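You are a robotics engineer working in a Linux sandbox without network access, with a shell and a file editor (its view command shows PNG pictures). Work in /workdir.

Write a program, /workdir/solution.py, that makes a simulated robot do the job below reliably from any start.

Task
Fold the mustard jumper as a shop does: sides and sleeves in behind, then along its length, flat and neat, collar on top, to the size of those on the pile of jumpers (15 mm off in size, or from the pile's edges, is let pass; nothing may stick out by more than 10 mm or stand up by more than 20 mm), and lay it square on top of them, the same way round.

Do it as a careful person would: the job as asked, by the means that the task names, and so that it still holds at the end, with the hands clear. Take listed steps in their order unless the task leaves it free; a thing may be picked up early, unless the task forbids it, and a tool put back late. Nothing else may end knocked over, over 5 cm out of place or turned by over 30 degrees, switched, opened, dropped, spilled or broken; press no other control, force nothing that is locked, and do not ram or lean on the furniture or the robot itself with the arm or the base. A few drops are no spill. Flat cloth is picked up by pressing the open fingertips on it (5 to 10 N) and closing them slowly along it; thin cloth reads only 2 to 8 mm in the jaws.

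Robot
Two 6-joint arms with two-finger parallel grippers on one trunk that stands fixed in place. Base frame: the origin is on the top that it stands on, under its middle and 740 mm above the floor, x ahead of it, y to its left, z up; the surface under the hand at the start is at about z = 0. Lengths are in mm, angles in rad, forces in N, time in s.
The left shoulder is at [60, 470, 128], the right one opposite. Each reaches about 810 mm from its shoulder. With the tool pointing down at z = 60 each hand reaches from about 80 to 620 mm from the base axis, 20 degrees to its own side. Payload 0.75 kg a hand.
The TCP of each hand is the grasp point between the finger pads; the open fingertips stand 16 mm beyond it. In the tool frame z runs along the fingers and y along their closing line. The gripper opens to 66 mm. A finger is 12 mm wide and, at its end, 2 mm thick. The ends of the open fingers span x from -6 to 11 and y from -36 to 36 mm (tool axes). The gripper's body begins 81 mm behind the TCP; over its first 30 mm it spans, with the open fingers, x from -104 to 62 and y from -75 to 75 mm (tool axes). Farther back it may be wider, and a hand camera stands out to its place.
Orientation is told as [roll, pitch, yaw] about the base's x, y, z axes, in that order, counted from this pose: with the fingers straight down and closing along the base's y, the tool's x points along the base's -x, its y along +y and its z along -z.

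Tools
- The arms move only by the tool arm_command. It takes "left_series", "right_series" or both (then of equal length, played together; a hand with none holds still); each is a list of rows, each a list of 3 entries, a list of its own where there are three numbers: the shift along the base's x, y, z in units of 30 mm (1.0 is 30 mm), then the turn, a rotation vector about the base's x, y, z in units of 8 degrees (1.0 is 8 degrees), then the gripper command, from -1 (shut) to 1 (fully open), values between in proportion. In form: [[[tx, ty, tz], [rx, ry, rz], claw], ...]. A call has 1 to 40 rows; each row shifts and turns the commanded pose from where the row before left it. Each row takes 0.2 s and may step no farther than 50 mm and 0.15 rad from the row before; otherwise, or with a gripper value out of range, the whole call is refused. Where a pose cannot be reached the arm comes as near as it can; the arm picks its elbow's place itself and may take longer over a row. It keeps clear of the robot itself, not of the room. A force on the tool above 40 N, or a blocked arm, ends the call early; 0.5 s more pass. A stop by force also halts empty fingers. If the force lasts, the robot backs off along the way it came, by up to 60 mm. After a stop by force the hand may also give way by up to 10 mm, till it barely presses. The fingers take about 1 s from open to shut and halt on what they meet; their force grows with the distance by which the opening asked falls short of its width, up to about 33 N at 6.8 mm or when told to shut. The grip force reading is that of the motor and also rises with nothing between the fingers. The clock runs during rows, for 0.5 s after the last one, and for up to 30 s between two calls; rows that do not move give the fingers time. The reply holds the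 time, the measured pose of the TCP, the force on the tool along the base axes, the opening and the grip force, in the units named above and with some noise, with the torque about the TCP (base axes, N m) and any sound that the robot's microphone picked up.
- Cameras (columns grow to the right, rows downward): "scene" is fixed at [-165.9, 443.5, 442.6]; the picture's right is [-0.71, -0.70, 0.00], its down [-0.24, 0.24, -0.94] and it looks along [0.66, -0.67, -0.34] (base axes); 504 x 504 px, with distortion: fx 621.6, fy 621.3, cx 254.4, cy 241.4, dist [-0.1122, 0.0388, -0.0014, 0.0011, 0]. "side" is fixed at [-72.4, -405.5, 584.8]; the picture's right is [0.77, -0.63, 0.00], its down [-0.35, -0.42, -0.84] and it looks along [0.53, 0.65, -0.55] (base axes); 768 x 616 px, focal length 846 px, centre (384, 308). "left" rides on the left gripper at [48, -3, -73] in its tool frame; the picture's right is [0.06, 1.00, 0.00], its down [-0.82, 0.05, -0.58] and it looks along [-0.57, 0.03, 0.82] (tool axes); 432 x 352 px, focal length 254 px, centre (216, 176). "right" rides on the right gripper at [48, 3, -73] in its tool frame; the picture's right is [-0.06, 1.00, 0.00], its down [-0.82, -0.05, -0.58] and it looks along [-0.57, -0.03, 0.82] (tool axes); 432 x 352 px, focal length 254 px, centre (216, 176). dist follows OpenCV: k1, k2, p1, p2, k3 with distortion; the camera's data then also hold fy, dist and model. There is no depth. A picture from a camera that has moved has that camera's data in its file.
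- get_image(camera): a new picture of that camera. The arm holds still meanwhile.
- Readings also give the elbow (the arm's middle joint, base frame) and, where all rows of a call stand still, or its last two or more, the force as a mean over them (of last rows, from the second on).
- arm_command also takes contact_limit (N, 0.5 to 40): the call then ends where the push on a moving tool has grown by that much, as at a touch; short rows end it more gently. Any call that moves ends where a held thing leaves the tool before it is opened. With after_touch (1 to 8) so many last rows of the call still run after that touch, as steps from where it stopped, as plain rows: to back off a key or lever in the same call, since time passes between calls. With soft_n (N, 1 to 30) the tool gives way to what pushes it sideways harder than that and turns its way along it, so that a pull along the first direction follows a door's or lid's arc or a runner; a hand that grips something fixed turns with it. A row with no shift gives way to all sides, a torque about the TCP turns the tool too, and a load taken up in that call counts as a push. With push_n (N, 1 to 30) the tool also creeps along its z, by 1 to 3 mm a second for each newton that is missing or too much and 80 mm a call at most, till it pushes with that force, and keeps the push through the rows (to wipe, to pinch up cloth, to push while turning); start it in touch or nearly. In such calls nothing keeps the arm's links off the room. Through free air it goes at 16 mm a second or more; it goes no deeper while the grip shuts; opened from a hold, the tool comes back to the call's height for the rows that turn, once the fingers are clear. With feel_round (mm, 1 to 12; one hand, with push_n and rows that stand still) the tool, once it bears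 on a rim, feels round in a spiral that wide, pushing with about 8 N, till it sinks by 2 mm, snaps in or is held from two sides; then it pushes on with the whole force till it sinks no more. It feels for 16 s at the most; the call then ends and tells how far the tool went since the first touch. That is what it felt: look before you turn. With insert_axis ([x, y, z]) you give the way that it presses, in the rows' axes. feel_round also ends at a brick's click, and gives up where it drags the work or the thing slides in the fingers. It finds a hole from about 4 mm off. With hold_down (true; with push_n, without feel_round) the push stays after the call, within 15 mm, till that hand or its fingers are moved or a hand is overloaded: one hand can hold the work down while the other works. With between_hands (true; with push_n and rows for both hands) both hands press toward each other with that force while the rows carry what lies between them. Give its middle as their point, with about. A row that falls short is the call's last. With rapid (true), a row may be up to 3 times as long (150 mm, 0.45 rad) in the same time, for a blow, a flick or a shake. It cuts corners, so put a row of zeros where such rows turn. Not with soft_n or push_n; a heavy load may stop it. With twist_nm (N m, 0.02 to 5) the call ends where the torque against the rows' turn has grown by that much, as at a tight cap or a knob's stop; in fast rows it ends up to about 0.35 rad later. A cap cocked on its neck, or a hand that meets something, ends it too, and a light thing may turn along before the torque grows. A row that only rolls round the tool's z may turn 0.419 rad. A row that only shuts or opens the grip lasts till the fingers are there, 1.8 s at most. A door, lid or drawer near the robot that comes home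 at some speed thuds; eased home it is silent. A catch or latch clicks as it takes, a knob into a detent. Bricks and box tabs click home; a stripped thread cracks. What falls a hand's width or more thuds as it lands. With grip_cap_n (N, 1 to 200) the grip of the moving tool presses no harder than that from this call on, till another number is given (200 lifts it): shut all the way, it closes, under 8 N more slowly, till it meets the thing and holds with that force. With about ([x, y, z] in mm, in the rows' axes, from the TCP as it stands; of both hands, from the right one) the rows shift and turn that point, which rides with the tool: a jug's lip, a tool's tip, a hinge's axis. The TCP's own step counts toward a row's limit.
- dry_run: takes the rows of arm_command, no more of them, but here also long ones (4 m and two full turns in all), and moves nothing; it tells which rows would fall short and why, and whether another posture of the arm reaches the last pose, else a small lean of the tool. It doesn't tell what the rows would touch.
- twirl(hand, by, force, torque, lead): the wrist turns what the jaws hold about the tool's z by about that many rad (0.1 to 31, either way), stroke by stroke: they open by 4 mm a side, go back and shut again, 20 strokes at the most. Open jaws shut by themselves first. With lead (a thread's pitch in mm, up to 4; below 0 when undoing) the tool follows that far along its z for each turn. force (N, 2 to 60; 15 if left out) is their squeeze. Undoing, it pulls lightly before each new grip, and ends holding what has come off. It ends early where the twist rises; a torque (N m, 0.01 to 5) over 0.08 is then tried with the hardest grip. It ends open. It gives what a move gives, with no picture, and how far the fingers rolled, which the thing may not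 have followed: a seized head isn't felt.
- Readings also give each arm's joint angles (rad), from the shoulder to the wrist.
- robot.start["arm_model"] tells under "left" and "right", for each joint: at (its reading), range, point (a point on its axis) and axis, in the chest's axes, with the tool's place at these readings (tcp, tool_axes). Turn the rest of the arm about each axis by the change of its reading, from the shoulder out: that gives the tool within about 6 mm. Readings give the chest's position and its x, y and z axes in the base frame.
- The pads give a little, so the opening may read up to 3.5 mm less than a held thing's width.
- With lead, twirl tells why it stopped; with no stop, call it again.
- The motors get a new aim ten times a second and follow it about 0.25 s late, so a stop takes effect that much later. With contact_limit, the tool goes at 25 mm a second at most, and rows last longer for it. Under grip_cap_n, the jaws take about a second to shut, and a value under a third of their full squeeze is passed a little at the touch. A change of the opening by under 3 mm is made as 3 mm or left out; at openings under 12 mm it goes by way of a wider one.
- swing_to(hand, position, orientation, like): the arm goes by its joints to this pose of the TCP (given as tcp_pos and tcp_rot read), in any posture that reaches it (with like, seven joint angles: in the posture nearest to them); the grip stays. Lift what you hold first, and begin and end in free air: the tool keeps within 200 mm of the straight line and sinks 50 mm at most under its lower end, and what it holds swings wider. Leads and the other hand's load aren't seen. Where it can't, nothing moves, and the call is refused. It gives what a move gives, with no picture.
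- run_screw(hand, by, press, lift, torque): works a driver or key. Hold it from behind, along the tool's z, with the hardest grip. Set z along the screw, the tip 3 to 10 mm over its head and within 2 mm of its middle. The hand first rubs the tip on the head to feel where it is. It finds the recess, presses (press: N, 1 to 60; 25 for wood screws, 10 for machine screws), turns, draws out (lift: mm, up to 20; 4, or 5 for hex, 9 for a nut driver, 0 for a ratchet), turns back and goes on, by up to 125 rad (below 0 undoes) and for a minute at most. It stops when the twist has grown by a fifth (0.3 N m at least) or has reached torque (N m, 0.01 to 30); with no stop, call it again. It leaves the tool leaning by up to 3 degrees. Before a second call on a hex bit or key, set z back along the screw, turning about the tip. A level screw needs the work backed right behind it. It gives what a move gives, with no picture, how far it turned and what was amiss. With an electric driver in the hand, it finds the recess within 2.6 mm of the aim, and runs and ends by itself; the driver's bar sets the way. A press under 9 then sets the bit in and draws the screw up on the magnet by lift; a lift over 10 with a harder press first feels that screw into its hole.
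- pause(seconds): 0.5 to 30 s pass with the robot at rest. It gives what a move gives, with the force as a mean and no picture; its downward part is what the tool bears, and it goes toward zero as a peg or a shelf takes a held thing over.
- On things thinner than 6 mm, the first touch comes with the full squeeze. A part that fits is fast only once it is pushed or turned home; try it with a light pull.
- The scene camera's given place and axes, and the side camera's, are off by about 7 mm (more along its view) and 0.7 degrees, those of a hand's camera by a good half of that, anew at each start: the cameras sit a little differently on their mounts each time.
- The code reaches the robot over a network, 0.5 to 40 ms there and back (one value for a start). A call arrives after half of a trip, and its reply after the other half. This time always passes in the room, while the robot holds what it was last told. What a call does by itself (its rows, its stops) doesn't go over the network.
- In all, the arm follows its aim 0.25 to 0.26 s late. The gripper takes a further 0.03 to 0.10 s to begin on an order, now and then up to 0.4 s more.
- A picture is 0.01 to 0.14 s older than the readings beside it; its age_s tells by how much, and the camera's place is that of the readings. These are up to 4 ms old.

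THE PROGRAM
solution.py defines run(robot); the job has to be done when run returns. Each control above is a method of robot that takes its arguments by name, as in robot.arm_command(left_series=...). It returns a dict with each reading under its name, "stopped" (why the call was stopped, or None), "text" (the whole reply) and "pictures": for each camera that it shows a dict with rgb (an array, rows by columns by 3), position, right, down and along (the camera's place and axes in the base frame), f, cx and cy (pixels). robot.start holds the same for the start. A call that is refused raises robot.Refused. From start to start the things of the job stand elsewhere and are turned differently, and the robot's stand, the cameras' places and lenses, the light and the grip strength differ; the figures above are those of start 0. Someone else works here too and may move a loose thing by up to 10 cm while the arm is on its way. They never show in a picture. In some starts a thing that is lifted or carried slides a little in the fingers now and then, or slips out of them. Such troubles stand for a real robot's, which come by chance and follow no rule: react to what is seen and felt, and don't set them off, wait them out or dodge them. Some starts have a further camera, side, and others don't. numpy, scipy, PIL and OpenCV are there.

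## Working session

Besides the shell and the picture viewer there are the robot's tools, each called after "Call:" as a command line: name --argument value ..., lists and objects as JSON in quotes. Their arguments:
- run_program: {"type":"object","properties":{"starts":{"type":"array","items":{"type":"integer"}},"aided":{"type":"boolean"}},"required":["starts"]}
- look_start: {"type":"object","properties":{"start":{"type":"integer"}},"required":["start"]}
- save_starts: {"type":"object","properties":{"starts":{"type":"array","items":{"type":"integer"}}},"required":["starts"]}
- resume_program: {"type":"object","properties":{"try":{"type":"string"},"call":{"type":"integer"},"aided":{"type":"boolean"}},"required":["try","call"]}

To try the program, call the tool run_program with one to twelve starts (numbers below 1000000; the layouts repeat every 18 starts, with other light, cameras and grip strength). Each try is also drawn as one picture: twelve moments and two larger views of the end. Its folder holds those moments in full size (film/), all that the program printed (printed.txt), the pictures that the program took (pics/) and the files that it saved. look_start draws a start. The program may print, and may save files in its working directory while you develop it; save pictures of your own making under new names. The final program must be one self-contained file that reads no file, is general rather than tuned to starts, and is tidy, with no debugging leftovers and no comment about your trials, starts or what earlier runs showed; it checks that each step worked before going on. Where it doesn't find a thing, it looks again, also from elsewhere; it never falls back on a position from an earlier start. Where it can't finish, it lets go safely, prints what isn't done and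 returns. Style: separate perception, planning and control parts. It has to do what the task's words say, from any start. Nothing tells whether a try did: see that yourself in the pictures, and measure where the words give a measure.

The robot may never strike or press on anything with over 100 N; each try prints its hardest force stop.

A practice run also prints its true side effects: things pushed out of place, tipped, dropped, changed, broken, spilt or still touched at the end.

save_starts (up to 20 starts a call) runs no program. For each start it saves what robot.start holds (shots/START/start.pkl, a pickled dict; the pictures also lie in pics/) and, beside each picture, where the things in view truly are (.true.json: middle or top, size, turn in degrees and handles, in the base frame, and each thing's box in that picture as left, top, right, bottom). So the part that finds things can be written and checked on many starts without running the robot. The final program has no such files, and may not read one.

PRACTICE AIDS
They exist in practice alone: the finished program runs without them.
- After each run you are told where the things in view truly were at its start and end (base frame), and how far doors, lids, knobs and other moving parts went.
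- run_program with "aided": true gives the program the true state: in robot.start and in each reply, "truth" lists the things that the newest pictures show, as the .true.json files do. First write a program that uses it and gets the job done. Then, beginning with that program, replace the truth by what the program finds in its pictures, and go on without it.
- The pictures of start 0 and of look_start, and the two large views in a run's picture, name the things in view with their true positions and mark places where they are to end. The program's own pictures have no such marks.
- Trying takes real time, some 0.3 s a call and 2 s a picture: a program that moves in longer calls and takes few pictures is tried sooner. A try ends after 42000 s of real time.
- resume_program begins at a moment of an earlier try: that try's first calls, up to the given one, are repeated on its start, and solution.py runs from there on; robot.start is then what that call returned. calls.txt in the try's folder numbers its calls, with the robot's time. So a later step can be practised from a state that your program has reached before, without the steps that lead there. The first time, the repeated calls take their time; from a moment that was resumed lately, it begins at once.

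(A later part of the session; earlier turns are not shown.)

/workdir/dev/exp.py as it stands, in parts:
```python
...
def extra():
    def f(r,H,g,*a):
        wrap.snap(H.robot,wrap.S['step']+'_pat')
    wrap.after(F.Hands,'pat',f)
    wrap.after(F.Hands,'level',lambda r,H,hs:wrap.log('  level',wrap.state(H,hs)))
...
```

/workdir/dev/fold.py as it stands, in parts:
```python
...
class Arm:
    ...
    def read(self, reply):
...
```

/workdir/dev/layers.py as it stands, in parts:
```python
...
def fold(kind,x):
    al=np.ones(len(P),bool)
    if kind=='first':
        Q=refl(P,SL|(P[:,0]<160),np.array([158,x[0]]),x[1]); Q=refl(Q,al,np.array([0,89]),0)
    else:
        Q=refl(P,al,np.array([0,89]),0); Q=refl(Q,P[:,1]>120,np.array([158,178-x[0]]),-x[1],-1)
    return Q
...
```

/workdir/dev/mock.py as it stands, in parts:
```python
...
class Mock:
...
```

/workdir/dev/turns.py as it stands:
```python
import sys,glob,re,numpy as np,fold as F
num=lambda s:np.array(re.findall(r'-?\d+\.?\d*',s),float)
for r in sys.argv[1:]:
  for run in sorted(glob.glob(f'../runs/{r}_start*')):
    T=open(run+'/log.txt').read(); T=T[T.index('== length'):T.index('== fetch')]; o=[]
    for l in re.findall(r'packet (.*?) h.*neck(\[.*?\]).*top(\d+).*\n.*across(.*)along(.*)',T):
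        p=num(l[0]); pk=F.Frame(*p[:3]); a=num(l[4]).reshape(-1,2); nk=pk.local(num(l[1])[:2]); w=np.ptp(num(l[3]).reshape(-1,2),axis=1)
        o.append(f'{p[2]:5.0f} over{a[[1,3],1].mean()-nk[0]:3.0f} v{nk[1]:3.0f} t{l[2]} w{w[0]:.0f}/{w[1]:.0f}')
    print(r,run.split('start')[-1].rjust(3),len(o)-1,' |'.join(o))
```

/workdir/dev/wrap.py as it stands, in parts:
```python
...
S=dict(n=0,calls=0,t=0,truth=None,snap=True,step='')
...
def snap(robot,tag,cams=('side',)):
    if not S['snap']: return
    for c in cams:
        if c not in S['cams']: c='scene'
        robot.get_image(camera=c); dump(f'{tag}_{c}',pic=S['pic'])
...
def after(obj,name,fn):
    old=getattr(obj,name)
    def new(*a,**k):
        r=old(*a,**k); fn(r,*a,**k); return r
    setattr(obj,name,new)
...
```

View /tmp/s.png

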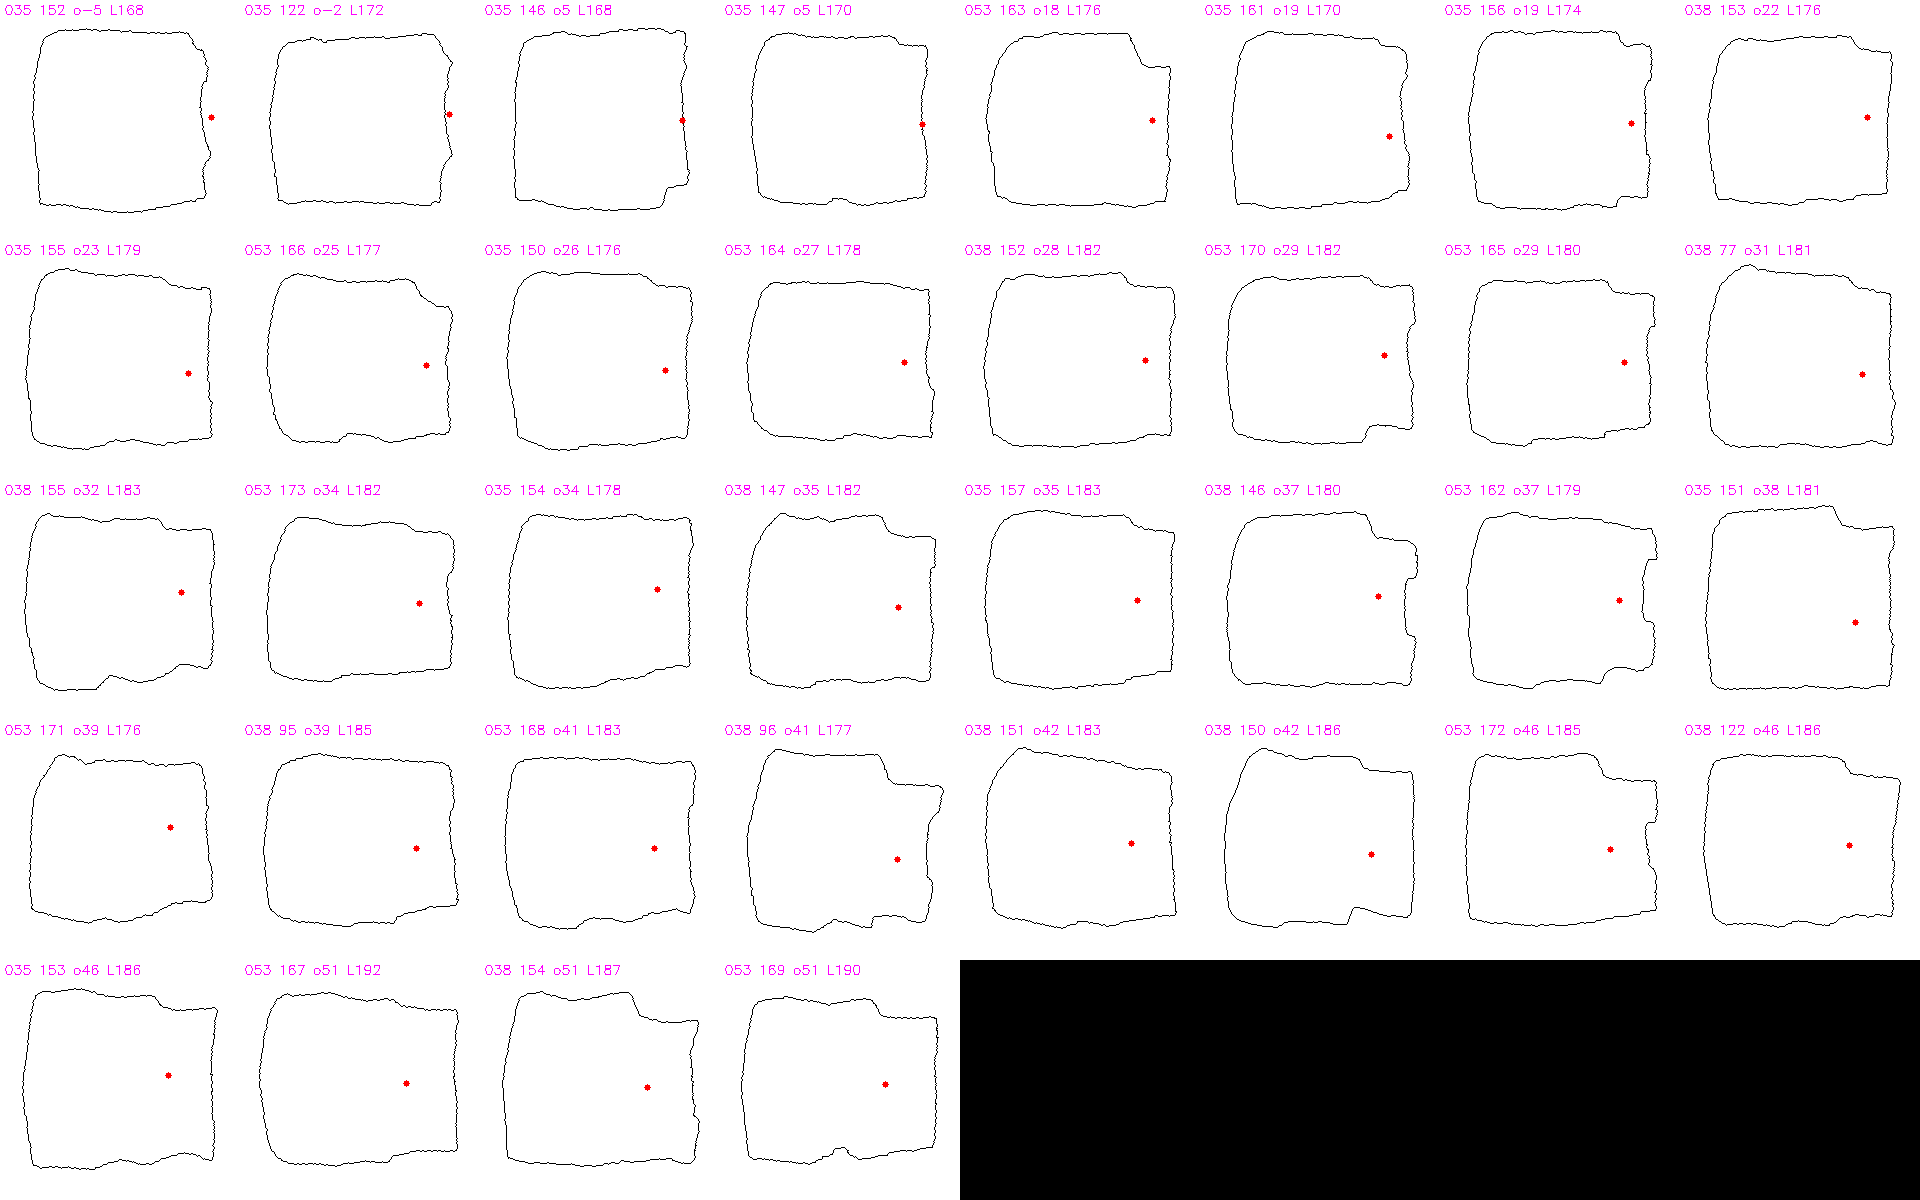

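```bash
cd /workdir/runs; for r in 049 050 051 052; do grep -E "top \(|packet|hold|MEASURE|VARIANT" ${r}_start173/log.txt | cut -c1-200; done; cat ../dev/exp.py | head -70; cat ../dev/score.py
```

```text
  MEASURE 0 [-101, 100] [-101, 99] [-95, 91] [-90, 82] [-82, 81] along [-87, 82] [-77, 85] [-78, 85]  T:M neck[277, 194, 84] c[373, 165, 92] top120 b(353,174,-22) r(351,177,-21) g(355,170,-24)
  MEASURE 1 [-101, 85] [-88, 82] [-94, 78] [-94, 77] [-90, 76] along [-77, 85] [-80, 85] [-78, 81]  T:M neck[272, 180, 84] c[370, 159, 93] top121 b(348,161,-15) r(351,176,-21) g(355,169,-23)
  MEASURE 2 [-74, 74] [-77, 73] [-88, 72] [-90, 74] [-89, 75] along [-84, 90] [-80, 90] [-75, 83]  T:M neck[284, 177, 93] c[374, 158, 94] top122 b(353,151,-10) r(351,176,-21) g(355,169,-23)
  top (349,168,-22.9) 169x164 h71  T:M neck[334, -159, 2] c[264, -144, 16] top49 b(353,174,-22) r(351,177,-21) g(355,170,-24)
  packet (289,-148,-5.3) 189x156 h0  T:M neck[334, -159, 2] c[264, -144, 16] top49 b(353,174,-22) r(351,177,-21) g(355,170,-24)
  hold |l [221, -91, 9] e[3, -4, 16] F14 g12.6
  hold |r [202, -191, 12] e[2, 3, 12] F12 g14.0
  hold |l [412, 198, 117] e[-5, 0, 2] F-1 g10.5 |r [377, 98, 111] e[-5, 0, -4] F-0 g10.8
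  MEASURE v [-88, 88] [-86, 86] [-83, 85] [-81, 82] [-82, 84] along [-95, 88] [-84, 93] [-77, 92]  T:M neck[289, 195, 86] c[379, 166, 92] top119 b(354,174,-22) r(351,177,-21) g(355,170,-24)
VARIANT roll=20
  top (349,168,-22.9) 169x164 h71  T:M neck[334, -159, 2] c[264, -144, 16] top49 b(353,174,-22) r(351,177,-21) g(355,170,-24)
  packet (289,-147,-5.5) 189x157 h0  T:M neck[334, -159, 2] c[264, -144, 16] top49 b(353,174,-22) r(351,177,-21) g(355,170,-24)
  hold |l [221, -89, 12] e[2, -2, 13] F11 g10.1
  hold |r [203, -191, 15] e[3, 3, 12] F12 g11.2
  hold |l [414, 198, 116] e[-3, 0, 1] F-2 g9.1 |r [378, 97, 118] e[-3, -1, 3] F1 g9.1
  MEASURE v [-103, 89] [-99, 88] [-93, 85] [-86, 82] [-82, 83] along [-89, 81] [-78, 85] [-84, 85]  T:M neck[279, 202, 84] c[374, 166, 92] top119 b(353,174,-22) r(351,177,-21) g(355,170,-24)
VARIANT roll=0
  top (349,168,-22.9) 169x164 h71  T:M neck[334, -159, 2] c[264, -144, 16] top49 b(353,174,-22) r(351,177,-21) g(355,170,-24)
  packet (289,-148,-5.2) 189x156 h0  T:M neck[334, -159, 2] c[264, -144, 16] top49 b(353,174,-22) r(351,177,-21) g(355,170,-24)
  hold |l [228, -89, 8] e[2, -2, 10] F10 g13.6
  hold |r [207, -192, 12] e[0, 3, 9] F13 g15.0
  hold |l [414, 200, 115] e[-3, 2, 0] F-0 g11.9 |r [380, 98, 117] e[-1, -1, 1] F0 g12.9
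  MEASURE v [-88, 77] [-86, 84] [-83, 84] [-82, 83] [-83, 84] along [-78, 103] [-68, 103] [-78, 101]  T:M neck[298, 191, 90] c[389, 159, 92] top118 b(353,174,-22) r(351,177,-21) g(355,170,-24)
VARIANT roll=15,opening=62,FOLD_GRIP=(20,54)
"""Hooks for experiments."""
import numpy as np, fold as F, wrap
def install(**k):
    for a,b in k.items(): assert hasattr(F,a),a; setattr(F,a,b)
def extra():
    def f(r,H,g,*a):
        wrap.snap(H.robot,wrap.S['step']+'_pat')
    wrap.after(F.Hands,'pat',f)
    wrap.after(F.Hands,'level',lambda r,H,hs:wrap.log('  level',wrap.state(H,hs)))
def measure(J,tag,below):
    H=J.hands; H.travel({'right':F.aside_pose('right',100)}); v,=J.look_down(below,J.pile_top+24+315,(0,))
    P=below.local(v.cast(v.edge(v.mustard),J.pile_top+22)); P=P[np.abs(P).max(1)<140]
    cut=lambda k,u:(lambda c:[int(c.min()),int(c.max())] if len(c) else [])(P[np.abs(P[:,k]-u)<5,1-k])
    wrap.log('  MEASURE',tag,*[cut(0,u) for u in(-62,-35,0,35,62)],'along',*[cut(1,u) for u in(-50,0,50)],wrap.truth())
    wrap.dump('m_'+tag,pic=wrap.S['pic']); wrap.snap(H.robot,'m_'+tag)
def tuck(J,f,u,half,z,pitch=10):
    H=J.hands; at=lambda v,z:{h:f.pose((u,s*v),J.pile_top+z,-s*90,pitch) for h,s in F.SIDE.items()}
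    H.travel(at(128,60)); H.move(at(128,z),step=20); H.settle(F.HANDS); H.level({h:J.pile_top+z for h in F.HANDS})
    H.move(at(half,z),step=8); H.settle(F.HANDS,2); wrap.log('  tuck',wrap.state(H,F.HANDS)); wrap.snap(H.robot,'m_tuck')
    H.move({h:[at(125,z)[h],at(130,70)[h]] for h in F.HANDS},step=20)
def watch():
    old=F.Hands.move
    def new(H,ways,step=45,**k):
        if step==25 and wrap.S['step']=='lay' and len(ways['left'])>10:
            for a,b in((0,3),(3,6),(6,8),(8,10),(10,12),(12,99)):
                old(H,{h:w[a:b] for h,w in ways.items()},step=step,**k); wrap.snap(H.robot,'w',('side','scene'))
        else: old(H,ways,step=step,**k)
    F.Hands.move=new
def tuck(J,f,us,half,z,pitch=10):
    H=J.hands; at=lambda u,v,z:{h:f.pose((u,s*v),J.pile_top+z,-s*90,pitch) for h,s in F.SIDE.items()}
    flat=lambda u,v:{h:F.raised(w,H.aim[h][2]) for h,w in at(u,v,0).items()}
    H.travel(at(us[0],140,60)); H.move(at(us[0],140,z),step=20)
    for u in us:
        H.move({h:[flat(u,130)[h],flat(u,113)[h]] for h in F.HANDS},step=20); H.settle(F.HANDS,3); H.level({h:J.pile_top+z for h in F.HANDS}); wrap.log('  tuck0',wrap.state(H,F.HANDS))
        H.move(flat(u,half),step=8); wrap.log('  tuck',wrap.state(H,F.HANDS),[f.local(H.arms[h].tips[:2]).round() for h in F.HANDS]); wrap.snap(H.robot,'m_tuck')
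        H.move(flat(u,130),step=20)
    H.move(at(u,135,70),step=25)
"""score.py RUN [first] -> extents of the laid jumper in the top slab's frame, and /tmp/s.png"""
import sys,glob,pickle,re,numpy as np,cv2,fold as F
def view(f):
    d=pickle.load(open(f,'rb')); return F.View(d['raw'],pickle.loads(d['arm'])),d
ims=[]; first=len(sys.argv)>2
for run in sorted(sum((glob.glob(f'/workdir/runs/{r}'+('' if 'start' in r else '_start*')) for r in sys.argv[1].split(',')),[]),key=lambda x:int(x.split('start')[-1])):
    L=open(run+'/log.txt').read(); fs=sorted(glob.glob(run+'/*_square_left.pkl'))
    if len(fs)<1: print(run.split('start')[-1],'-'); continue
    fs=fs[:1] if first else fs[-1:]; vs=[view(f) for f in fs]; T=vs[-1][1]['truth'] or []
    line=re.findall(r'  top \((.*?)\) \S+ h(\d+)(.*)',L.split('== lay')[1].split('== square')[0])[-1]; f=F.Frame(*map(float,line[0].split(',')))
    b0=re.findall(r' b\((.*?)\)',line[2]); b=[t for t in T if 'blue' in t['name']]; m=[t for t in T if 'must' in t['name']]
    if b0 and b: b0=F.Frame(*map(float,b0[0].split(','))); f=F.Frame(*(f.origin+np.array(b[0]['centre'][:2])-b0.origin),f.heading+b[0]['yaw']-90-b0.heading)
    z=int(line[1])+26; G=f.world(F.table_grid(np.zeros(2),125,.5)[::-1,::-1])
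    seen=[v.from_above(v.mustard|v.hidden,G,z)>0 for v,_ in vs]; any_=[v.from_above(v.mustard,G,z)>0 for v,_ in vs]
    M=cv2.morphologyEx((np.all(seen,0)&np.any(any_,0)).astype(np.uint8),cv2.MORPH_OPEN,F.disc(5)); I=np.argwhere(M); P=124.5-I/2
    c=cv2.findContours(M,cv2.RETR_EXTERNAL,cv2.CHAIN_APPROX_NONE)[0]; C=124.5-max(c,key=len)[:,0,::-1]/2
    med=lambda k,s:np.median(s*C[(s*C[:,k]>55)&(np.abs(C[:,1-k])<65),k])
    ext=[-P[:,0].min(),P[:,0].max(),-P[:,1].min(),P[:,1].max()]; md=[med(0,-1),med(0,1),med(1,-1),med(1,1)]
    extra=f"top{m[0]['top_z']-77:.0f} neck{np.int_(F.Frame(*b[0]['centre'][:2],b[0]['yaw']-90).local(m[0]['neck'][:2])).tolist()} z{m[0]['neck'][2]:.0f}" if m and b else ''
    print(run.split('start')[-1],'near/far/right/left median',np.int_(md).tolist(),'max',np.int_(ext).tolist(),f'size {md[0]+md[1]:.0f}x{md[2]+md[3]:.0f}',extra)
    v,d=vs[-1]; rgb=cv2.resize(d['raw']['rgb'],None,fx=2,fy=2,interpolation=cv2.INTER_CUBIC); im=np.dstack([v.from_above(rgb[...,k],G,z) for k in range(3)]).copy()
    for h,col in((85,(255,255,255)),(100,(255,0,0)),(77,(0,0,255))):
        a,bb=int(249-2*h),int(249+2*h); cv2.rectangle(im,(a,a),(bb,bb),col,1)
    im=cv2.resize(im,(350,350),interpolation=cv2.INTER_AREA); cv2.putText(im,run.split('start')[-1],(4,18),0,.6,(255,0,255),2); ims.append(im)
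while len(ims)%6: ims.append(ims[0]*0)
cv2.imwrite('/tmp/s.png',np.vstack([np.hstack(ims[i:i+6]) for i in range(0,len(ims),6)])[:,:,::-1])
```

```bash
cd /workdir; cp dev/fold.py dev/fold_056.txt; cat > solution.py <<'E'
import sys; sys.path.insert(0,'/workdir/dev')
import wrap, exp, fold
def run(robot):
    exp.extra()
    look=lambda tag:(lambda r,H,*a:wrap.S['step']=='lay' and wrap.snap(H.robot,tag,('left','right')))
    wrap.after(fold.Hands,'press',look('p0')); wrap.after(fold.Hands,'pinch',look('p1')); wrap.after(fold.Hands,'level',look('p2'))
    wrap.after(fold.Hands,'level',lambda r,H,*a:wrap.S['step'] in('lay','length') and wrap.snap(H.robot,wrap.S['step']+'_held'))
    wrap.run(robot)
E
cd dev; cat > /tmp/t.py <<'E'
import sys,os
sys.path[:0]=['/workdir/dev','/workdir']
import mock,solution
os.makedirs('/tmp/mock/start3',exist_ok=True); os.chdir('/tmp/mock/start3'); open('log.txt','w'); solution.run(mock.Mock(3)); print(open('log.txt').read()[-400:]); print([f for f in sorted(os.listdir()) if '_p0' in f or '_p1' in f or '_p2' in f or 'held' in f])
E
OMP_NUM_THREADS=1 python /tmp/t.py
```

```text
d |l [419, 352, 1] e[0, 0, 0] F0 g66.0
   slid |l [440, 393, 1] e[0, 0, 0] F0 g66.0
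   slid |l [458, 436, 1] e[0, 0, 0] F0 g66.0
  shoved [278.0, 88.0, 6.0, -115.0, -32.0, 0.0] [458.0, 436.0, 6.0, -96.0, -32.0, 0.0]
  top (467,524,-5.1) 209x164 h90 
== clear call 291 t 324 real 22
END ['the jumper does not lie square on the pile', 'the jumper is not folded to the size of the pile'] t 326 real 22 

['056_length_held_side.pkl', '083_p0_left.pkl', '084_p0_right.pkl', '085_p1_left.pkl', '086_p1_right.pkl', '087_p2_left.pkl', '088_p2_right.pkl', '089_lay_held_side.pkl']
```

Call:
run_program --starts '[200,201,206,207,209,210,211,213,214,215,216,220]' --aided true

```text
start 200: the program ran to its end; ended at 387 s after 334 calls; force stops 0; side effects: none; picture: runs/057_start200/film.png
truly, at the start (base frame, mm): mustard jumper middle [277.0, -64.0, 2.0], its own corners (two of the hem, then the upper outer ends) [[372.0, 291.0, 6.0], [384.0, -415.0, 6.0], [138.0, -231.0, 1.0], [133.0, 98.0, 1.0]], the middle of its top edge [94.0, -67.0, 2.0], 100% lying open
truly, at the end (base frame, mm): mustard jumper middle [289.0, 574.0, 92.0], its own corners (two of the hem, then the upper outer ends) [[316.0, 632.0, 83.0], [348.0, 557.0, 82.0], [227.0, 555.0, 86.0], [243.0, 524.0, 88.0]], the middle of its top edge [194.0, 528.0, 86.0], 21% lying open; folded blue jumper middle [269.0, 565.0, 64.0], turned 121.0 degrees; folded red jumper middle [264.0, 555.0, 38.0], turned 122.0 degrees; folded green jumper middle [272.0, 555.0, 13.0], turned 120.0 degrees

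start 201: the program ran to its end; ended at 437 s after 369 calls; force stops 0; side effects: none; picture: runs/057_start201/film.png
truly, at the start (base frame, mm): mustard jumper middle [367.0, 0.0, 2.0], its own corners (two of the hem, then the upper outer ends) [[468.0, 353.0, 6.0], [468.0, -353.0, 6.0], [225.0, -164.0, 1.0], [225.0, 164.0, 1.0]], the middle of its top edge [184.0, 0.0, 2.0], 100% lying open
truly, at the end (base frame, mm): mustard jumper middle [496.0, 522.0, 91.0], its own corners (two of the hem, then the upper outer ends) [[548.0, 550.0, 96.0], [544.0, 490.0, 97.0], [425.0, 563.0, 88.0], [437.0, 503.0, 85.0]], the middle of its top edge [381.0, 531.0, 78.0], 23% lying open; folded blue jumper middle [469.0, 527.0, 64.0], turned 88.0 degrees; folded red jumper middle [465.0, 527.0, 38.0], turned 89.0 degrees; folded green jumper middle [468.0, 524.0, 13.0], turned 86.0 degrees

start 206: the program ran to its end; ended at 421 s after 352 calls; force stops 0; side effects: none; picture: runs/057_start206/film.png
truly, at the start (base frame, mm): mustard jumper middle [305.0, -62.0, 2.0], its own corners (two of the hem, then the upper outer ends) [[368.0, 300.0, 6.0], [443.0, -403.0, 6.0], [182.0, -241.0, 1.0], [147.0, 86.0, 1.0]], the middle of its top edge [123.0, -82.0, 2.0], 100% lying open; folded blue jumper middle [333.0, 529.0, 64.0], turned 81.0 degrees; folded red jumper middle [325.0, 530.0, 38.0], turned 82.0 degrees
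truly, at the end (base frame, mm): mustard jumper middle [356.0, 525.0, 93.0], its own corners (two of the hem, then the upper outer ends) [[406.0, 550.0, 85.0], [394.0, 487.0, 93.0], [302.0, 549.0, 82.0], [308.0, 506.0, 87.0]], the middle of its top edge [250.0, 543.0, 85.0], 21% lying open; folded blue jumper middle [330.0, 527.0, 64.0], turned 83.0 degrees; folded red jumper middle [323.0, 528.0, 38.0], turned 85.0 degrees; folded green jumper middle [329.0, 525.0, 13.0], turned 82.0 degrees

start 207: the program ran to its end; ended at 411 s after 346 calls; force stops 0; side effects: none; picture: runs/057_start207/film.png
truly, at the start (base frame, mm): mustard jumper middle [317.0, 0.0, 2.0], its own corners (two of the hem, then the upper outer ends) [[418.0, 353.0, 6.0], [418.0, -353.0, 6.0], [175.0, -164.0, 1.0], [175.0, 164.0, 1.0]], the middle of its top edge [134.0, 0.0, 2.0], 100% lying open
truly, at the end (base frame, mm): mustard jumper middle [323.0, 562.0, 93.0], its own corners (two of the hem, then the upper outer ends) [[368.0, 615.0, 91.0], [373.0, 516.0, 90.0], [259.0, 575.0, 84.0], [268.0, 531.0, 85.0]], the middle of its top edge [223.0, 556.0, 84.0], 21% lying open; folded blue jumper middle [295.0, 559.0, 64.0], turned 100.0 degrees; folded red jumper middle [293.0, 545.0, 38.0], turned 101.0 degrees; folded green jumper middle [299.0, 546.0, 13.0], turned 98.0 degrees

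start 209: the program ran to its end; ended at 409 s after 338 calls; force stops 0; side effects: none; picture: runs/057_start209/film.png
truly, at the start (base frame, mm): mustard jumper middle [402.0, -8.0, 2.0], its own corners (two of the hem, then the upper outer ends) [[506.0, 344.0, 6.0], [500.0, -362.0, 6.0], [259.0, -171.0, 1.0], [262.0, 157.0, 1.0]], the middle of its top edge [219.0, -6.0, 2.0], 100% lying open
truly, at the end (base frame, mm): mustard jumper middle [452.0, 589.0, 92.0], its own corners (two of the hem, then the upper outer ends) [[468.0, 642.0, 83.0], [513.0, 563.0, 94.0], [385.0, 608.0, 83.0], [406.0, 567.0, 87.0]], the middle of its top edge [349.0, 549.0, 85.0], 22% lying open; folded blue jumper middle [428.0, 588.0, 64.0], turned 105.0 degrees; folded red jumper middle [426.0, 575.0, 38.0], turned 106.0 degrees; folded green jumper middle [430.0, 575.0, 13.0], turned 102.0 degrees

start 210: the program ran to its end; ended at 393 s after 339 calls; force stops 0; side effects: none; picture: runs/057_start210/film.png
truly, at the start (base frame, mm): mustard jumper middle [267.0, 50.0, 2.0], its own corners (two of the hem, then the upper outer ends) [[368.0, 403.0, 6.0], [368.0, -303.0, 6.0], [125.0, -114.0, 1.0], [125.0, 214.0, 1.0]], the middle of its top edge [84.0, 50.0, 2.0], 100% lying open; folded blue jumper middle [301.0, 605.0, 64.0], turned 110.0 degrees; folded red jumper middle [298.0, 593.0, 38.0], turned 111.0 degrees; folded green jumper middle [306.0, 589.0, 13.0], turned 108.0 degrees
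truly, at the end (base frame, mm): mustard jumper middle [319.0, 615.0, 91.0], its own corners (two of the hem, then the upper outer ends) [[358.0, 654.0, 84.0], [374.0, 587.0, 84.0], [253.0, 625.0, 85.0], [270.0, 570.0, 87.0]], the middle of its top edge [217.0, 586.0, 91.0], 22% lying open; folded blue jumper middle [296.0, 609.0, 64.0], turned 110.0 degrees; folded red jumper middle [294.0, 596.0, 38.0], turned 111.0 degrees; folded green jumper middle [300.0, 595.0, 13.0], turned 108.0 degrees

start 211: the program ran to its end; ended at 408 s after 350 calls; force stops 0; side effects: none; picture: runs/057_start211/film.png
truly, at the start (base frame, mm): mustard jumper middle [340.0, -64.0, 2.0], its own corners (two of the hem, then the upper outer ends) [[383.0, 301.0, 6.0], [496.0, -396.0, 6.0], [226.0, -249.0, 1.0], [174.0, 76.0, 1.0]], the middle of its top edge [159.0, -93.0, 2.0], 100% lying open
truly, at the end (base frame, mm): mustard jumper middle [406.0, 558.0, 91.0], its own corners (two of the hem, then the upper outer ends) [[444.0, 612.0, 90.0], [460.0, 529.0, 90.0], [343.0, 561.0, 82.0], [373.0, 535.0, 88.0]], the middle of its top edge [307.0, 520.0, 88.0], 21% lying open; folded blue jumper middle [372.0, 550.0, 64.0], turned 105.0 degrees; folded red jumper middle [370.0, 537.0, 38.0], turned 106.0 degrees; folded green jumper middle [376.0, 535.0, 13.0], turned 104.0 degrees

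start 213: the program ran to its end; ended at 399 s after 350 calls; force stops 0; side effects: none; picture: runs/057_start213/film.png
truly, at the start (base frame, mm): mustard jumper middle [320.0, -56.0, 2.0], its own corners (two of the hem, then the upper outer ends) [[413.0, 299.0, 6.0], [429.0, -407.0, 6.0], [182.0, -223.0, 1.0], [175.0, 105.0, 1.0]], the middle of its top edge [137.0, -60.0, 2.0], 100% lying open; folded red jumper middle [372.0, 552.0, 38.0], turned 61.0 degrees; folded green jumper middle [374.0, 544.0, 13.0], turned 59.0 degrees
truly, at the end (base frame, mm): mustard jumper middle [391.0, 537.0, 92.0], its own corners (two of the hem, then the upper outer ends) [[428.0, 579.0, 84.0], [419.0, 478.0, 82.0], [359.0, 599.0, 87.0], [337.0, 540.0, 95.0]], the middle of its top edge [296.0, 572.0, 97.0], 22% lying open; folded blue jumper middle [371.0, 552.0, 64.0], turned 65.0 degrees; folded red jumper middle [371.0, 556.0, 38.0], turned 66.0 degrees; folded green jumper middle [376.0, 552.0, 13.0], turned 63.0 degrees

start 214: the program ran to its end; ended at 411 s after 357 calls; force stops 0; side effects: none; picture: runs/057_start214/film.png
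truly, at the start (base frame, mm): mustard jumper middle [441.0, 10.0, 2.0], its own corners (two of the hem, then the upper outer ends) [[536.0, 365.0, 6.0], [548.0, -341.0, 6.0], [302.0, -157.0, 1.0], [297.0, 172.0, 1.0]], the middle of its top edge [258.0, 7.0, 2.0], 100% lying open
truly, at the end (base frame, mm): mustard jumper middle [479.0, 591.0, 93.0], its own corners (two of the hem, then the upper outer ends) [[521.0, 594.0, 83.0], [495.0, 526.0, 94.0], [442.0, 628.0, 91.0], [422.0, 602.0, 84.0]], the middle of its top edge [392.0, 651.0, 96.0], 21% lying open; folded blue jumper middle [456.0, 597.0, 64.0], turned 67.0 degrees; folded red jumper middle [455.0, 601.0, 38.0], turned 68.0 degrees; folded green jumper middle [461.0, 597.0, 13.0], turned 65.0 degrees

start 215: the program ran to its end; ended at 412 s after 356 calls; force stops 0; side effects: none; picture: runs/057_start215/film.png
truly, at the start (base frame, mm): mustard jumper middle [392.0, -6.0, 2.0], its own corners (two of the hem, then the upper outer ends) [[503.0, 344.0, 6.0], [483.0, -362.0, 6.0], [246.0, -166.0, 1.0], [255.0, 162.0, 1.0]], the middle of its top edge [209.0, -1.0, 2.0], 100% lying open
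truly, at the end (base frame, mm): mustard jumper middle [468.0, 606.0, 92.0], its own corners (two of the hem, then the upper outer ends) [[498.0, 662.0, 84.0], [524.0, 589.0, 97.0], [388.0, 627.0, 83.0], [428.0, 581.0, 89.0]], the middle of its top edge [371.0, 562.0, 88.0], 22% lying open; folded blue jumper middle [442.0, 600.0, 64.0], turned 107.0 degrees; folded green jumper middle [444.0, 587.0, 13.0], turned 104.0 degrees

start 216: the program ran to its end; ended at 401 s after 340 calls; force stops 0; side effects: none; picture: runs/057_start216/film.png
truly, at the start (base frame, mm): mustard jumper middle [367.0, 0.0, 2.0], its own corners (two of the hem, then the upper outer ends) [[468.0, 353.0, 6.0], [468.0, -353.0, 6.0], [225.0, -164.0, 1.0], [225.0, 164.0, 1.0]], the middle of its top edge [184.0, 0.0, 2.0], 100% lying open
truly, at the end (base frame, mm): mustard jumper middle [428.0, 557.0, 92.0], its own corners (two of the hem, then the upper outer ends) [[476.0, 586.0, 86.0], [473.0, 523.0, 98.0], [379.0, 596.0, 92.0], [368.0, 544.0, 85.0]], the middle of its top edge [317.0, 564.0, 79.0], 22% lying open; folded blue jumper middle [401.0, 555.0, 64.0], turned 92.0 degrees; folded red jumper middle [397.0, 552.0, 38.0], turned 93.0 degrees; folded green jumper middle [401.0, 553.0, 13.0], turned 90.0 degrees

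start 220: the program ran to its end; ended at 401 s after 351 calls; force stops 0; side effects: none; picture: runs/057_start220/film.png
truly, at the start (base frame, mm): mustard jumper middle [383.0, -10.0, 2.0], its own corners (two of the hem, then the upper outer ends) [[527.0, 328.0, 6.0], [439.0, -373.0, 6.0], [222.0, -155.0, 1.0], [263.0, 171.0, 1.0]], the middle of its top edge [201.0, 13.0, 2.0], 100% lying open; folded blue jumper middle [428.0, 580.0, 64.0], turned 63.0 degrees; folded red jumper middle [427.0, 583.0, 38.0], turned 64.0 degrees; folded green jumper middle [429.0, 575.0, 13.0], turned 61.0 degrees
truly, at the end (base frame, mm): mustard jumper middle [451.0, 568.0, 93.0], its own corners (two of the hem, then the upper outer ends) [[517.0, 582.0, 88.0], [476.0, 516.0, 96.0], [408.0, 609.0, 89.0], [389.0, 564.0, 93.0]], the middle of its top edge [354.0, 610.0, 85.0], 21% lying open; folded blue jumper middle [432.0, 576.0, 64.0], turned 65.0 degrees; folded red jumper middle [432.0, 580.0, 38.0], turned 65.0 degrees; folded green jumper middle [436.0, 576.0, 13.0], turned 61.0 degrees
```

```bash
cd /workdir; cp solution.py dev/wrap_solution.txt; cp dev/fold.py solution.py; cd dev; OMP_NUM_THREADS=1 python score.py 057; cp /tmp/s.png /tmp/s57.png; grep -h -E "SETBACK|END" ../runs/057*/log.txt | grep -v "outline is not" | cut -c1-140; python hem.py 057; python turns.py 057; OMP_NUM_THREADS=1 python lengths.py 057
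```

```text
200 near/far/right/left median [84, 87, 84, 80] max [95, 88, 89, 85] size 172x164 top42 neck[-83, 7] z86
201 near/far/right/left median [86, 92, 89, 87] max [93, 94, 96, 89] size 178x176 top37 neck[-88, 1] z78
206 near/far/right/left median [81, 88, 81, 87] max [89, 90, 84, 89] size 170x168 top42 neck[-80, 6] z85
207 near/far/right/left median [79, 87, 84, 86] max [84, 91, 86, 91] size 166x170 top45 neck[-71, 9] z84
209 near/far/right/left median [85, 87, 89, 84] max [96, 92, 93, 89] size 172x174 top39 neck[-87, -16] z85
210 near/far/right/left median [85, 88, 87, 90] max [94, 90, 91, 91] size 174x178 top38 neck[-81, 7] z90
211 near/far/right/left median [75, 99, 85, 80] max [84, 100, 90, 87] size 174x166 top38 neck[-70, -10] z88
213 near/far/right/left median [84, 91, 89, 87] max [102, 95, 90, 89] size 176x176 top38 neck[-76, -14] z97
214 near/far/right/left median [86, 87, 77, 90] max [96, 89, 83, 94] size 174x167 top44 neck[-78, 25] z96
215 near/far/right/left median [80, 90, 88, 89] max [90, 91, 93, 91] size 171x178 top38 neck[-78, -14] z88
216 near/far/right/left median [83, 89, 81, 91] max [94, 95, 92, 94] size 172x173 top40 neck[-83, 11] z79
220 near/far/right/left median [86, 82, 83, 82] max [95, 87, 87, 86] size 169x166 top44 neck[-85, -2] z85
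END [] t 387 real 4434  T:M neck[194, 528, 86] c[289, 574, 92] top119 b(269,565,31) r(264,555,32) g(272,555,30)
END [] t 437 real 4560  T:M neck[381, 531, 78] c[496, 522, 91] top115 b(469,527,-2) r(465,527,-1) g(468,524,-4)
END [] t 421 real 4565  T:M neck[250, 543, 85] c[356, 525, 93] top118 b(330,527,-7) r(323,528,-5) g(329,525,-8)
END [] t 411 real 4520  T:M neck[223, 556, 84] c[323, 562, 93] top122 b(295,559,10) r(293,545,11)
END [] t 409 real 4524  T:M neck[349, 549, 85] c[452, 589, 92] top116 b(428,588,15) r(426,575,16) g(430,575,12)
END [] t 393 real 4451  T:M neck[217, 586, 91] c[319, 615, 91] top116 b(296,609,20) r(294,596,21) g(300,595,18)
END [] t 408 real 4640  T:M neck[307, 520, 88] c[406, 558, 91] top116 b(372,550,15) r(370,537,16) g(376,535,14)
END [] t 399 real 4699  T:M neck[296, 572, 97] c[391, 537, 92] top115 b(371,552,-25) r(371,556,-24) g(376,552,-27)
END [] t 411 real 4654  T:M neck[392, 651, 96] c[479, 591, 93] top121 b(456,597,-23) r(455,601,-22) g(461,597,-25)
END [] t 412 real 4481  T:M neck[371, 562, 88] c[468, 606, 92] top116 b(442,600,17) r(439,587,18) g(444,587,14)
END [] t 401 real 4444  T:M neck[317, 564, 79] c[428, 557, 92] top117 b(401,555,2) r(397,552,3) g(401,553,0)
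END [] t 401 real 4576  T:M neck[354, 610, 85] c[451, 568, 93] top121 b(432,576,-25) r(432,580,-25) g(436,576,-29)
['run', 'start', 'size', 'neck0', 'tips-neck', 'mid-neck', 'hem-neck', 'bite', 'neck-put', 'mid-put', 'span', 'z', 'neckshift', 'chest1', 'over1', 'chest2', 'over2']
[[ 57. 200. 169.   6. -12.  -0. 359.   7.  10.  10. 362.  30.  11. 145.  40. 150.  33.]
 [ 57. 201. 170.  13. -16.  -4. 356.   8.  11.   7. 359.  30.   4. 151.  28. 169.  12.]
 [ 57. 206. 169.  10. -14.  -3. 357.   7.  16.  13. 367.  29.  13. 141.  45. 151.  32.]
 [ 57. 207. 168.   8. -13.  -0. 358.   5.  16.  16. 369.  30.  14. 139.  48. 138.  44.]
 [ 57. 209. 170.   9. -11.  -1. 357.   6.  10.   8. 361.  30.  14. 144.  40. 155.  29.]
 [ 57. 210. 169.   3. -10.   3. 363.   8.  10.  13. 366.  30.  14. 143.  39. 147.  40.]
 [ 57. 211. 169.   3.  -5.   4. 364.   8.  10.  14. 365.  30.  13. 143.  46. 138.  47.]
 [ 57. 213. 167.   6.  -9.   4. 362.   6.  14.  18. 370.  30.  16. 146.  44. 141.  51.]
 [ 57. 214. 169.   9. -16.  -3. 358.   9.  15.  12. 364.  29.  11. 140.  46. 147.  42.]
 [ 57. 215. 170.   7.  -7.  -0. 359.   5.   9.   9. 363.  29.  14. 144.  39. 138.  43.]
 [ 57. 216. 171.  16. -15.  -3. 354.   6.   7.   4. 355.  30.  11. 148.  29. 159.  19.]
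 [ 57. 220. 170.   6.  -8.   2. 361.   8.   7.   9. 359.  30.  14. 140.  44. 139.  40.]]
[ 57.  210.2 169.2   8.  -11.4  -0.1 359.1   7.1  11.2  11.1 363.3  29.5  12.4 143.6  40.6 147.7  36. ]
[ 0.   5.7  1.   3.7  3.5  2.8  2.9  1.2  3.1  3.8  4.2  0.4  2.9  3.4  6.1  9.3 11. ]
over2 {'run': nan, 'start': 0.39, 'size': -0.68, 'neck0': -0.78, 'tips-neck': 0.64, 'mid-neck': 0.74, 'hem-neck': 0.77, 'bite': -0.04, 'neck-put': 0.27, 'mid-put': 0.78, 'span': 0.73, 'z': 0.1, 'neckshift': 0.79, 'chest1': -0.69, 'over1': 0.84, 'chest2': -0.95, 'over2': 1.0}
chest2 {'run': nan, 'start': -0.47, 'size': 0.49, 'neck0': 0.73, 'tips-neck': -0.71, 'mid-neck': -0.71, 'hem-neck': -0.69, 'bite': 0.09, 'neck-put': -0.1, 'mid-put': -0.61, 'span': -0.56, 'z': -0.03, 'neckshift': -0.79, 'chest1': 0.74, 'over1': -0.8, 'chest2': 1.0, 'over2': -0.95}
neckshift {'run': nan, 'start': 0.51, 'size': -0.44, 'neck0': -0.55, 'tips-neck': 0.6, 'mid-neck': 0.65, 'hem-neck': 0.54, 'bite': -0.36, 'neck-put': 0.07, 'mid-put': 0.54, 'span': 0.52, 'z': 0.22, 'neckshift': 1.0, 'chest1': -0.6, 'over1': 0.67, 'chest2': -0.79, 'over2': 0.79}
neck-put {'run': nan, 'start': -0.37, 'size': -0.7, 'neck0': -0.0, 'tips-neck': -0.4, 'mid-neck': -0.19, 'hem-neck': -0.05, 'bite': -0.15, 'neck-put': 1.0, 'mid-put': 0.69, 'span': 0.75, 'z': -0.27, 'neckshift': 0.07, 'chest1': -0.38, 'over1': 0.5, 'chest2': -0.1, 'over2': 0.27}
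057 200 2  -181 over 40 v  1 t60 w162/172 |  -94 over 39 v  7 t55 w157/169 |   -6 over 34 v  6 t51 w160/166
057 201 2  -184 over 28 v  1 t52 w172/176 |  -99 over 24 v 13 t49 w173/174 |   -2 over 11 v  5 t45 w171/170
057 206 2  -182 over 45 v  5 t51 w169/168 |  -95 over 31 v 12 t49 w165/169 |   -6 over 32 v  5 t47 w170/167
057 207 2  -181 over 48 v  6 t56 w164/172 |  -98 over 44 v  8 t54 w160/166 |   -4 over 46 v -1 t51 w165/164
057 209 2  -177 over 40 v-18 t51 w175/180 |  -94 over 33 v -6 t48 w173/177 |   -5 over 29 v-14 t49 w176/166
057 210 2  -180 over 39 v  5 t56 w173/178 |  -91 over 36 v  0 t54 w167/177 |   -7 over 39 v -2 t48 w169/172
057 211 2  -174 over 46 v-13 t55 w175/178 |  -92 over 45 v-11 t51 w171/175 |   -4 over 47 v-12 t50 w173/171
057 213 3  -181 over 44 v  2 t53 w169/178 |  -99 over 38 v  1 t49 w166/177 |  -50 over 44 v-11 t51 w178/174 |   -8 over 50 v-12 t49 w173/174
057 214 3  -184 over 46 v  2 t52 w163/174 | -101 over 49 v 10 t50 w166/167 |  -57 over 43 v 11 t45 w177/170 |  -13 over 41 v 11 t45 w163/169
057 215 2  -175 over 39 v-12 t56 w173/183 |  -92 over 31 v-14 t51 w172/176 |   -3 over 43 v-27 t52 w174/169
057 216 2  -180 over 29 v  3 t55 w174/173 |  -93 over 18 v  8 t55 w164/174 |   -1 over 20 v -7 t51 w171/173
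057 220 2  -179 over 44 v -5 t58 w168/167 |  -92 over 34 v -2 t56 w160/168 |   -3 over 38 v-11 t52 w157/156
['run', 'start', 'far', 'near', 'len', 'over', 'end', 'faredge', 'depth', 'zpick', 'g0', 'g1', 'zend', 'h', 'plen', 'hem', 't3', 'head']
[ 57.  210.2  89.   92.7 184.5  50.8  38.2  84.1  22.1  11.2  12.6  11.6 104.6  68.2 181.   36.   49.2 -16.4]
[ 0.   5.7  4.   5.   5.3  4.1  1.4  1.4  0.8  0.8  0.8  0.7  2.4  1.7  3.6 11.   2.4  4.9]
far {'run': nan, 'start': -0.22, 'far': 1.0, 'near': -0.36, 'len': 0.25, 'over': 0.94, 'end': 0.07, 'faredge': 0.0, 'depth': 0.43, 'zpick': 0.22, 'g0': 0.09, 'g1': 0.06, 'zend': -0.28, 'h': 0.13, 'plen': 0.2, 'hem': 0.02, 't3': -0.19, 'head': -0.5}
near {'run': nan, 'start': 0.18, 'far': -0.36, 'near': 1.0, 'len': 0.77, 'over': -0.17, 'end': -0.51, 'faredge': -0.21, 'depth': 0.2, 'zpick': 0.04, 'g0': -0.33, 'g1': -0.33, 'zend': -0.27, 'h': -0.41, 'plen': 0.29, 'hem': -0.1, 't3': -0.2, 'head': 0.15}
len {'run': nan, 'start': 0.17, 'far': 0.25, 'near': 0.77, 'len': 1.0, 'over': 0.47, 'end': -0.65, 'faredge': -0.39, 'depth': 0.54, 'zpick': 0.15, 'g0': -0.4, 'g1': -0.4, 'zend': -0.49, 'h': -0.33, 'plen': 0.33, 'hem': -0.1, 't3': -0.21, 'head': -0.17}
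over {'run': nan, 'start': -0.12, 'far': 0.94, 'near': -0.17, 'len': 0.47, 'over': 1.0, 'end': -0.28, 'faredge': -0.25, 'depth': 0.61, 'zpick': 0.27, 'g0': -0.05, 'g1': -0.05, 'zend': -0.43, 'h': -0.03, 'plen': 0.26, 'hem': 0.0, 't3': -0.21, 'head': -0.46}
numpy/lib/_function_base_impl.py:3065: RuntimeWarning: invalid value encountered in divide
  c /= stddev[:, None]
numpy/lib/_function_base_impl.py:3066: RuntimeWarning: invalid value encountered in divide
  c /= stddev[None, :]
numpy/lib/_function_base_impl.py:3065: RuntimeWarning: invalid value encountered in divide
  c /= stddev[:, None]
numpy/lib/_function_base_impl.py:3066: RuntimeWarning: invalid value encountered in divide
  c /= stddev[None, :]
```

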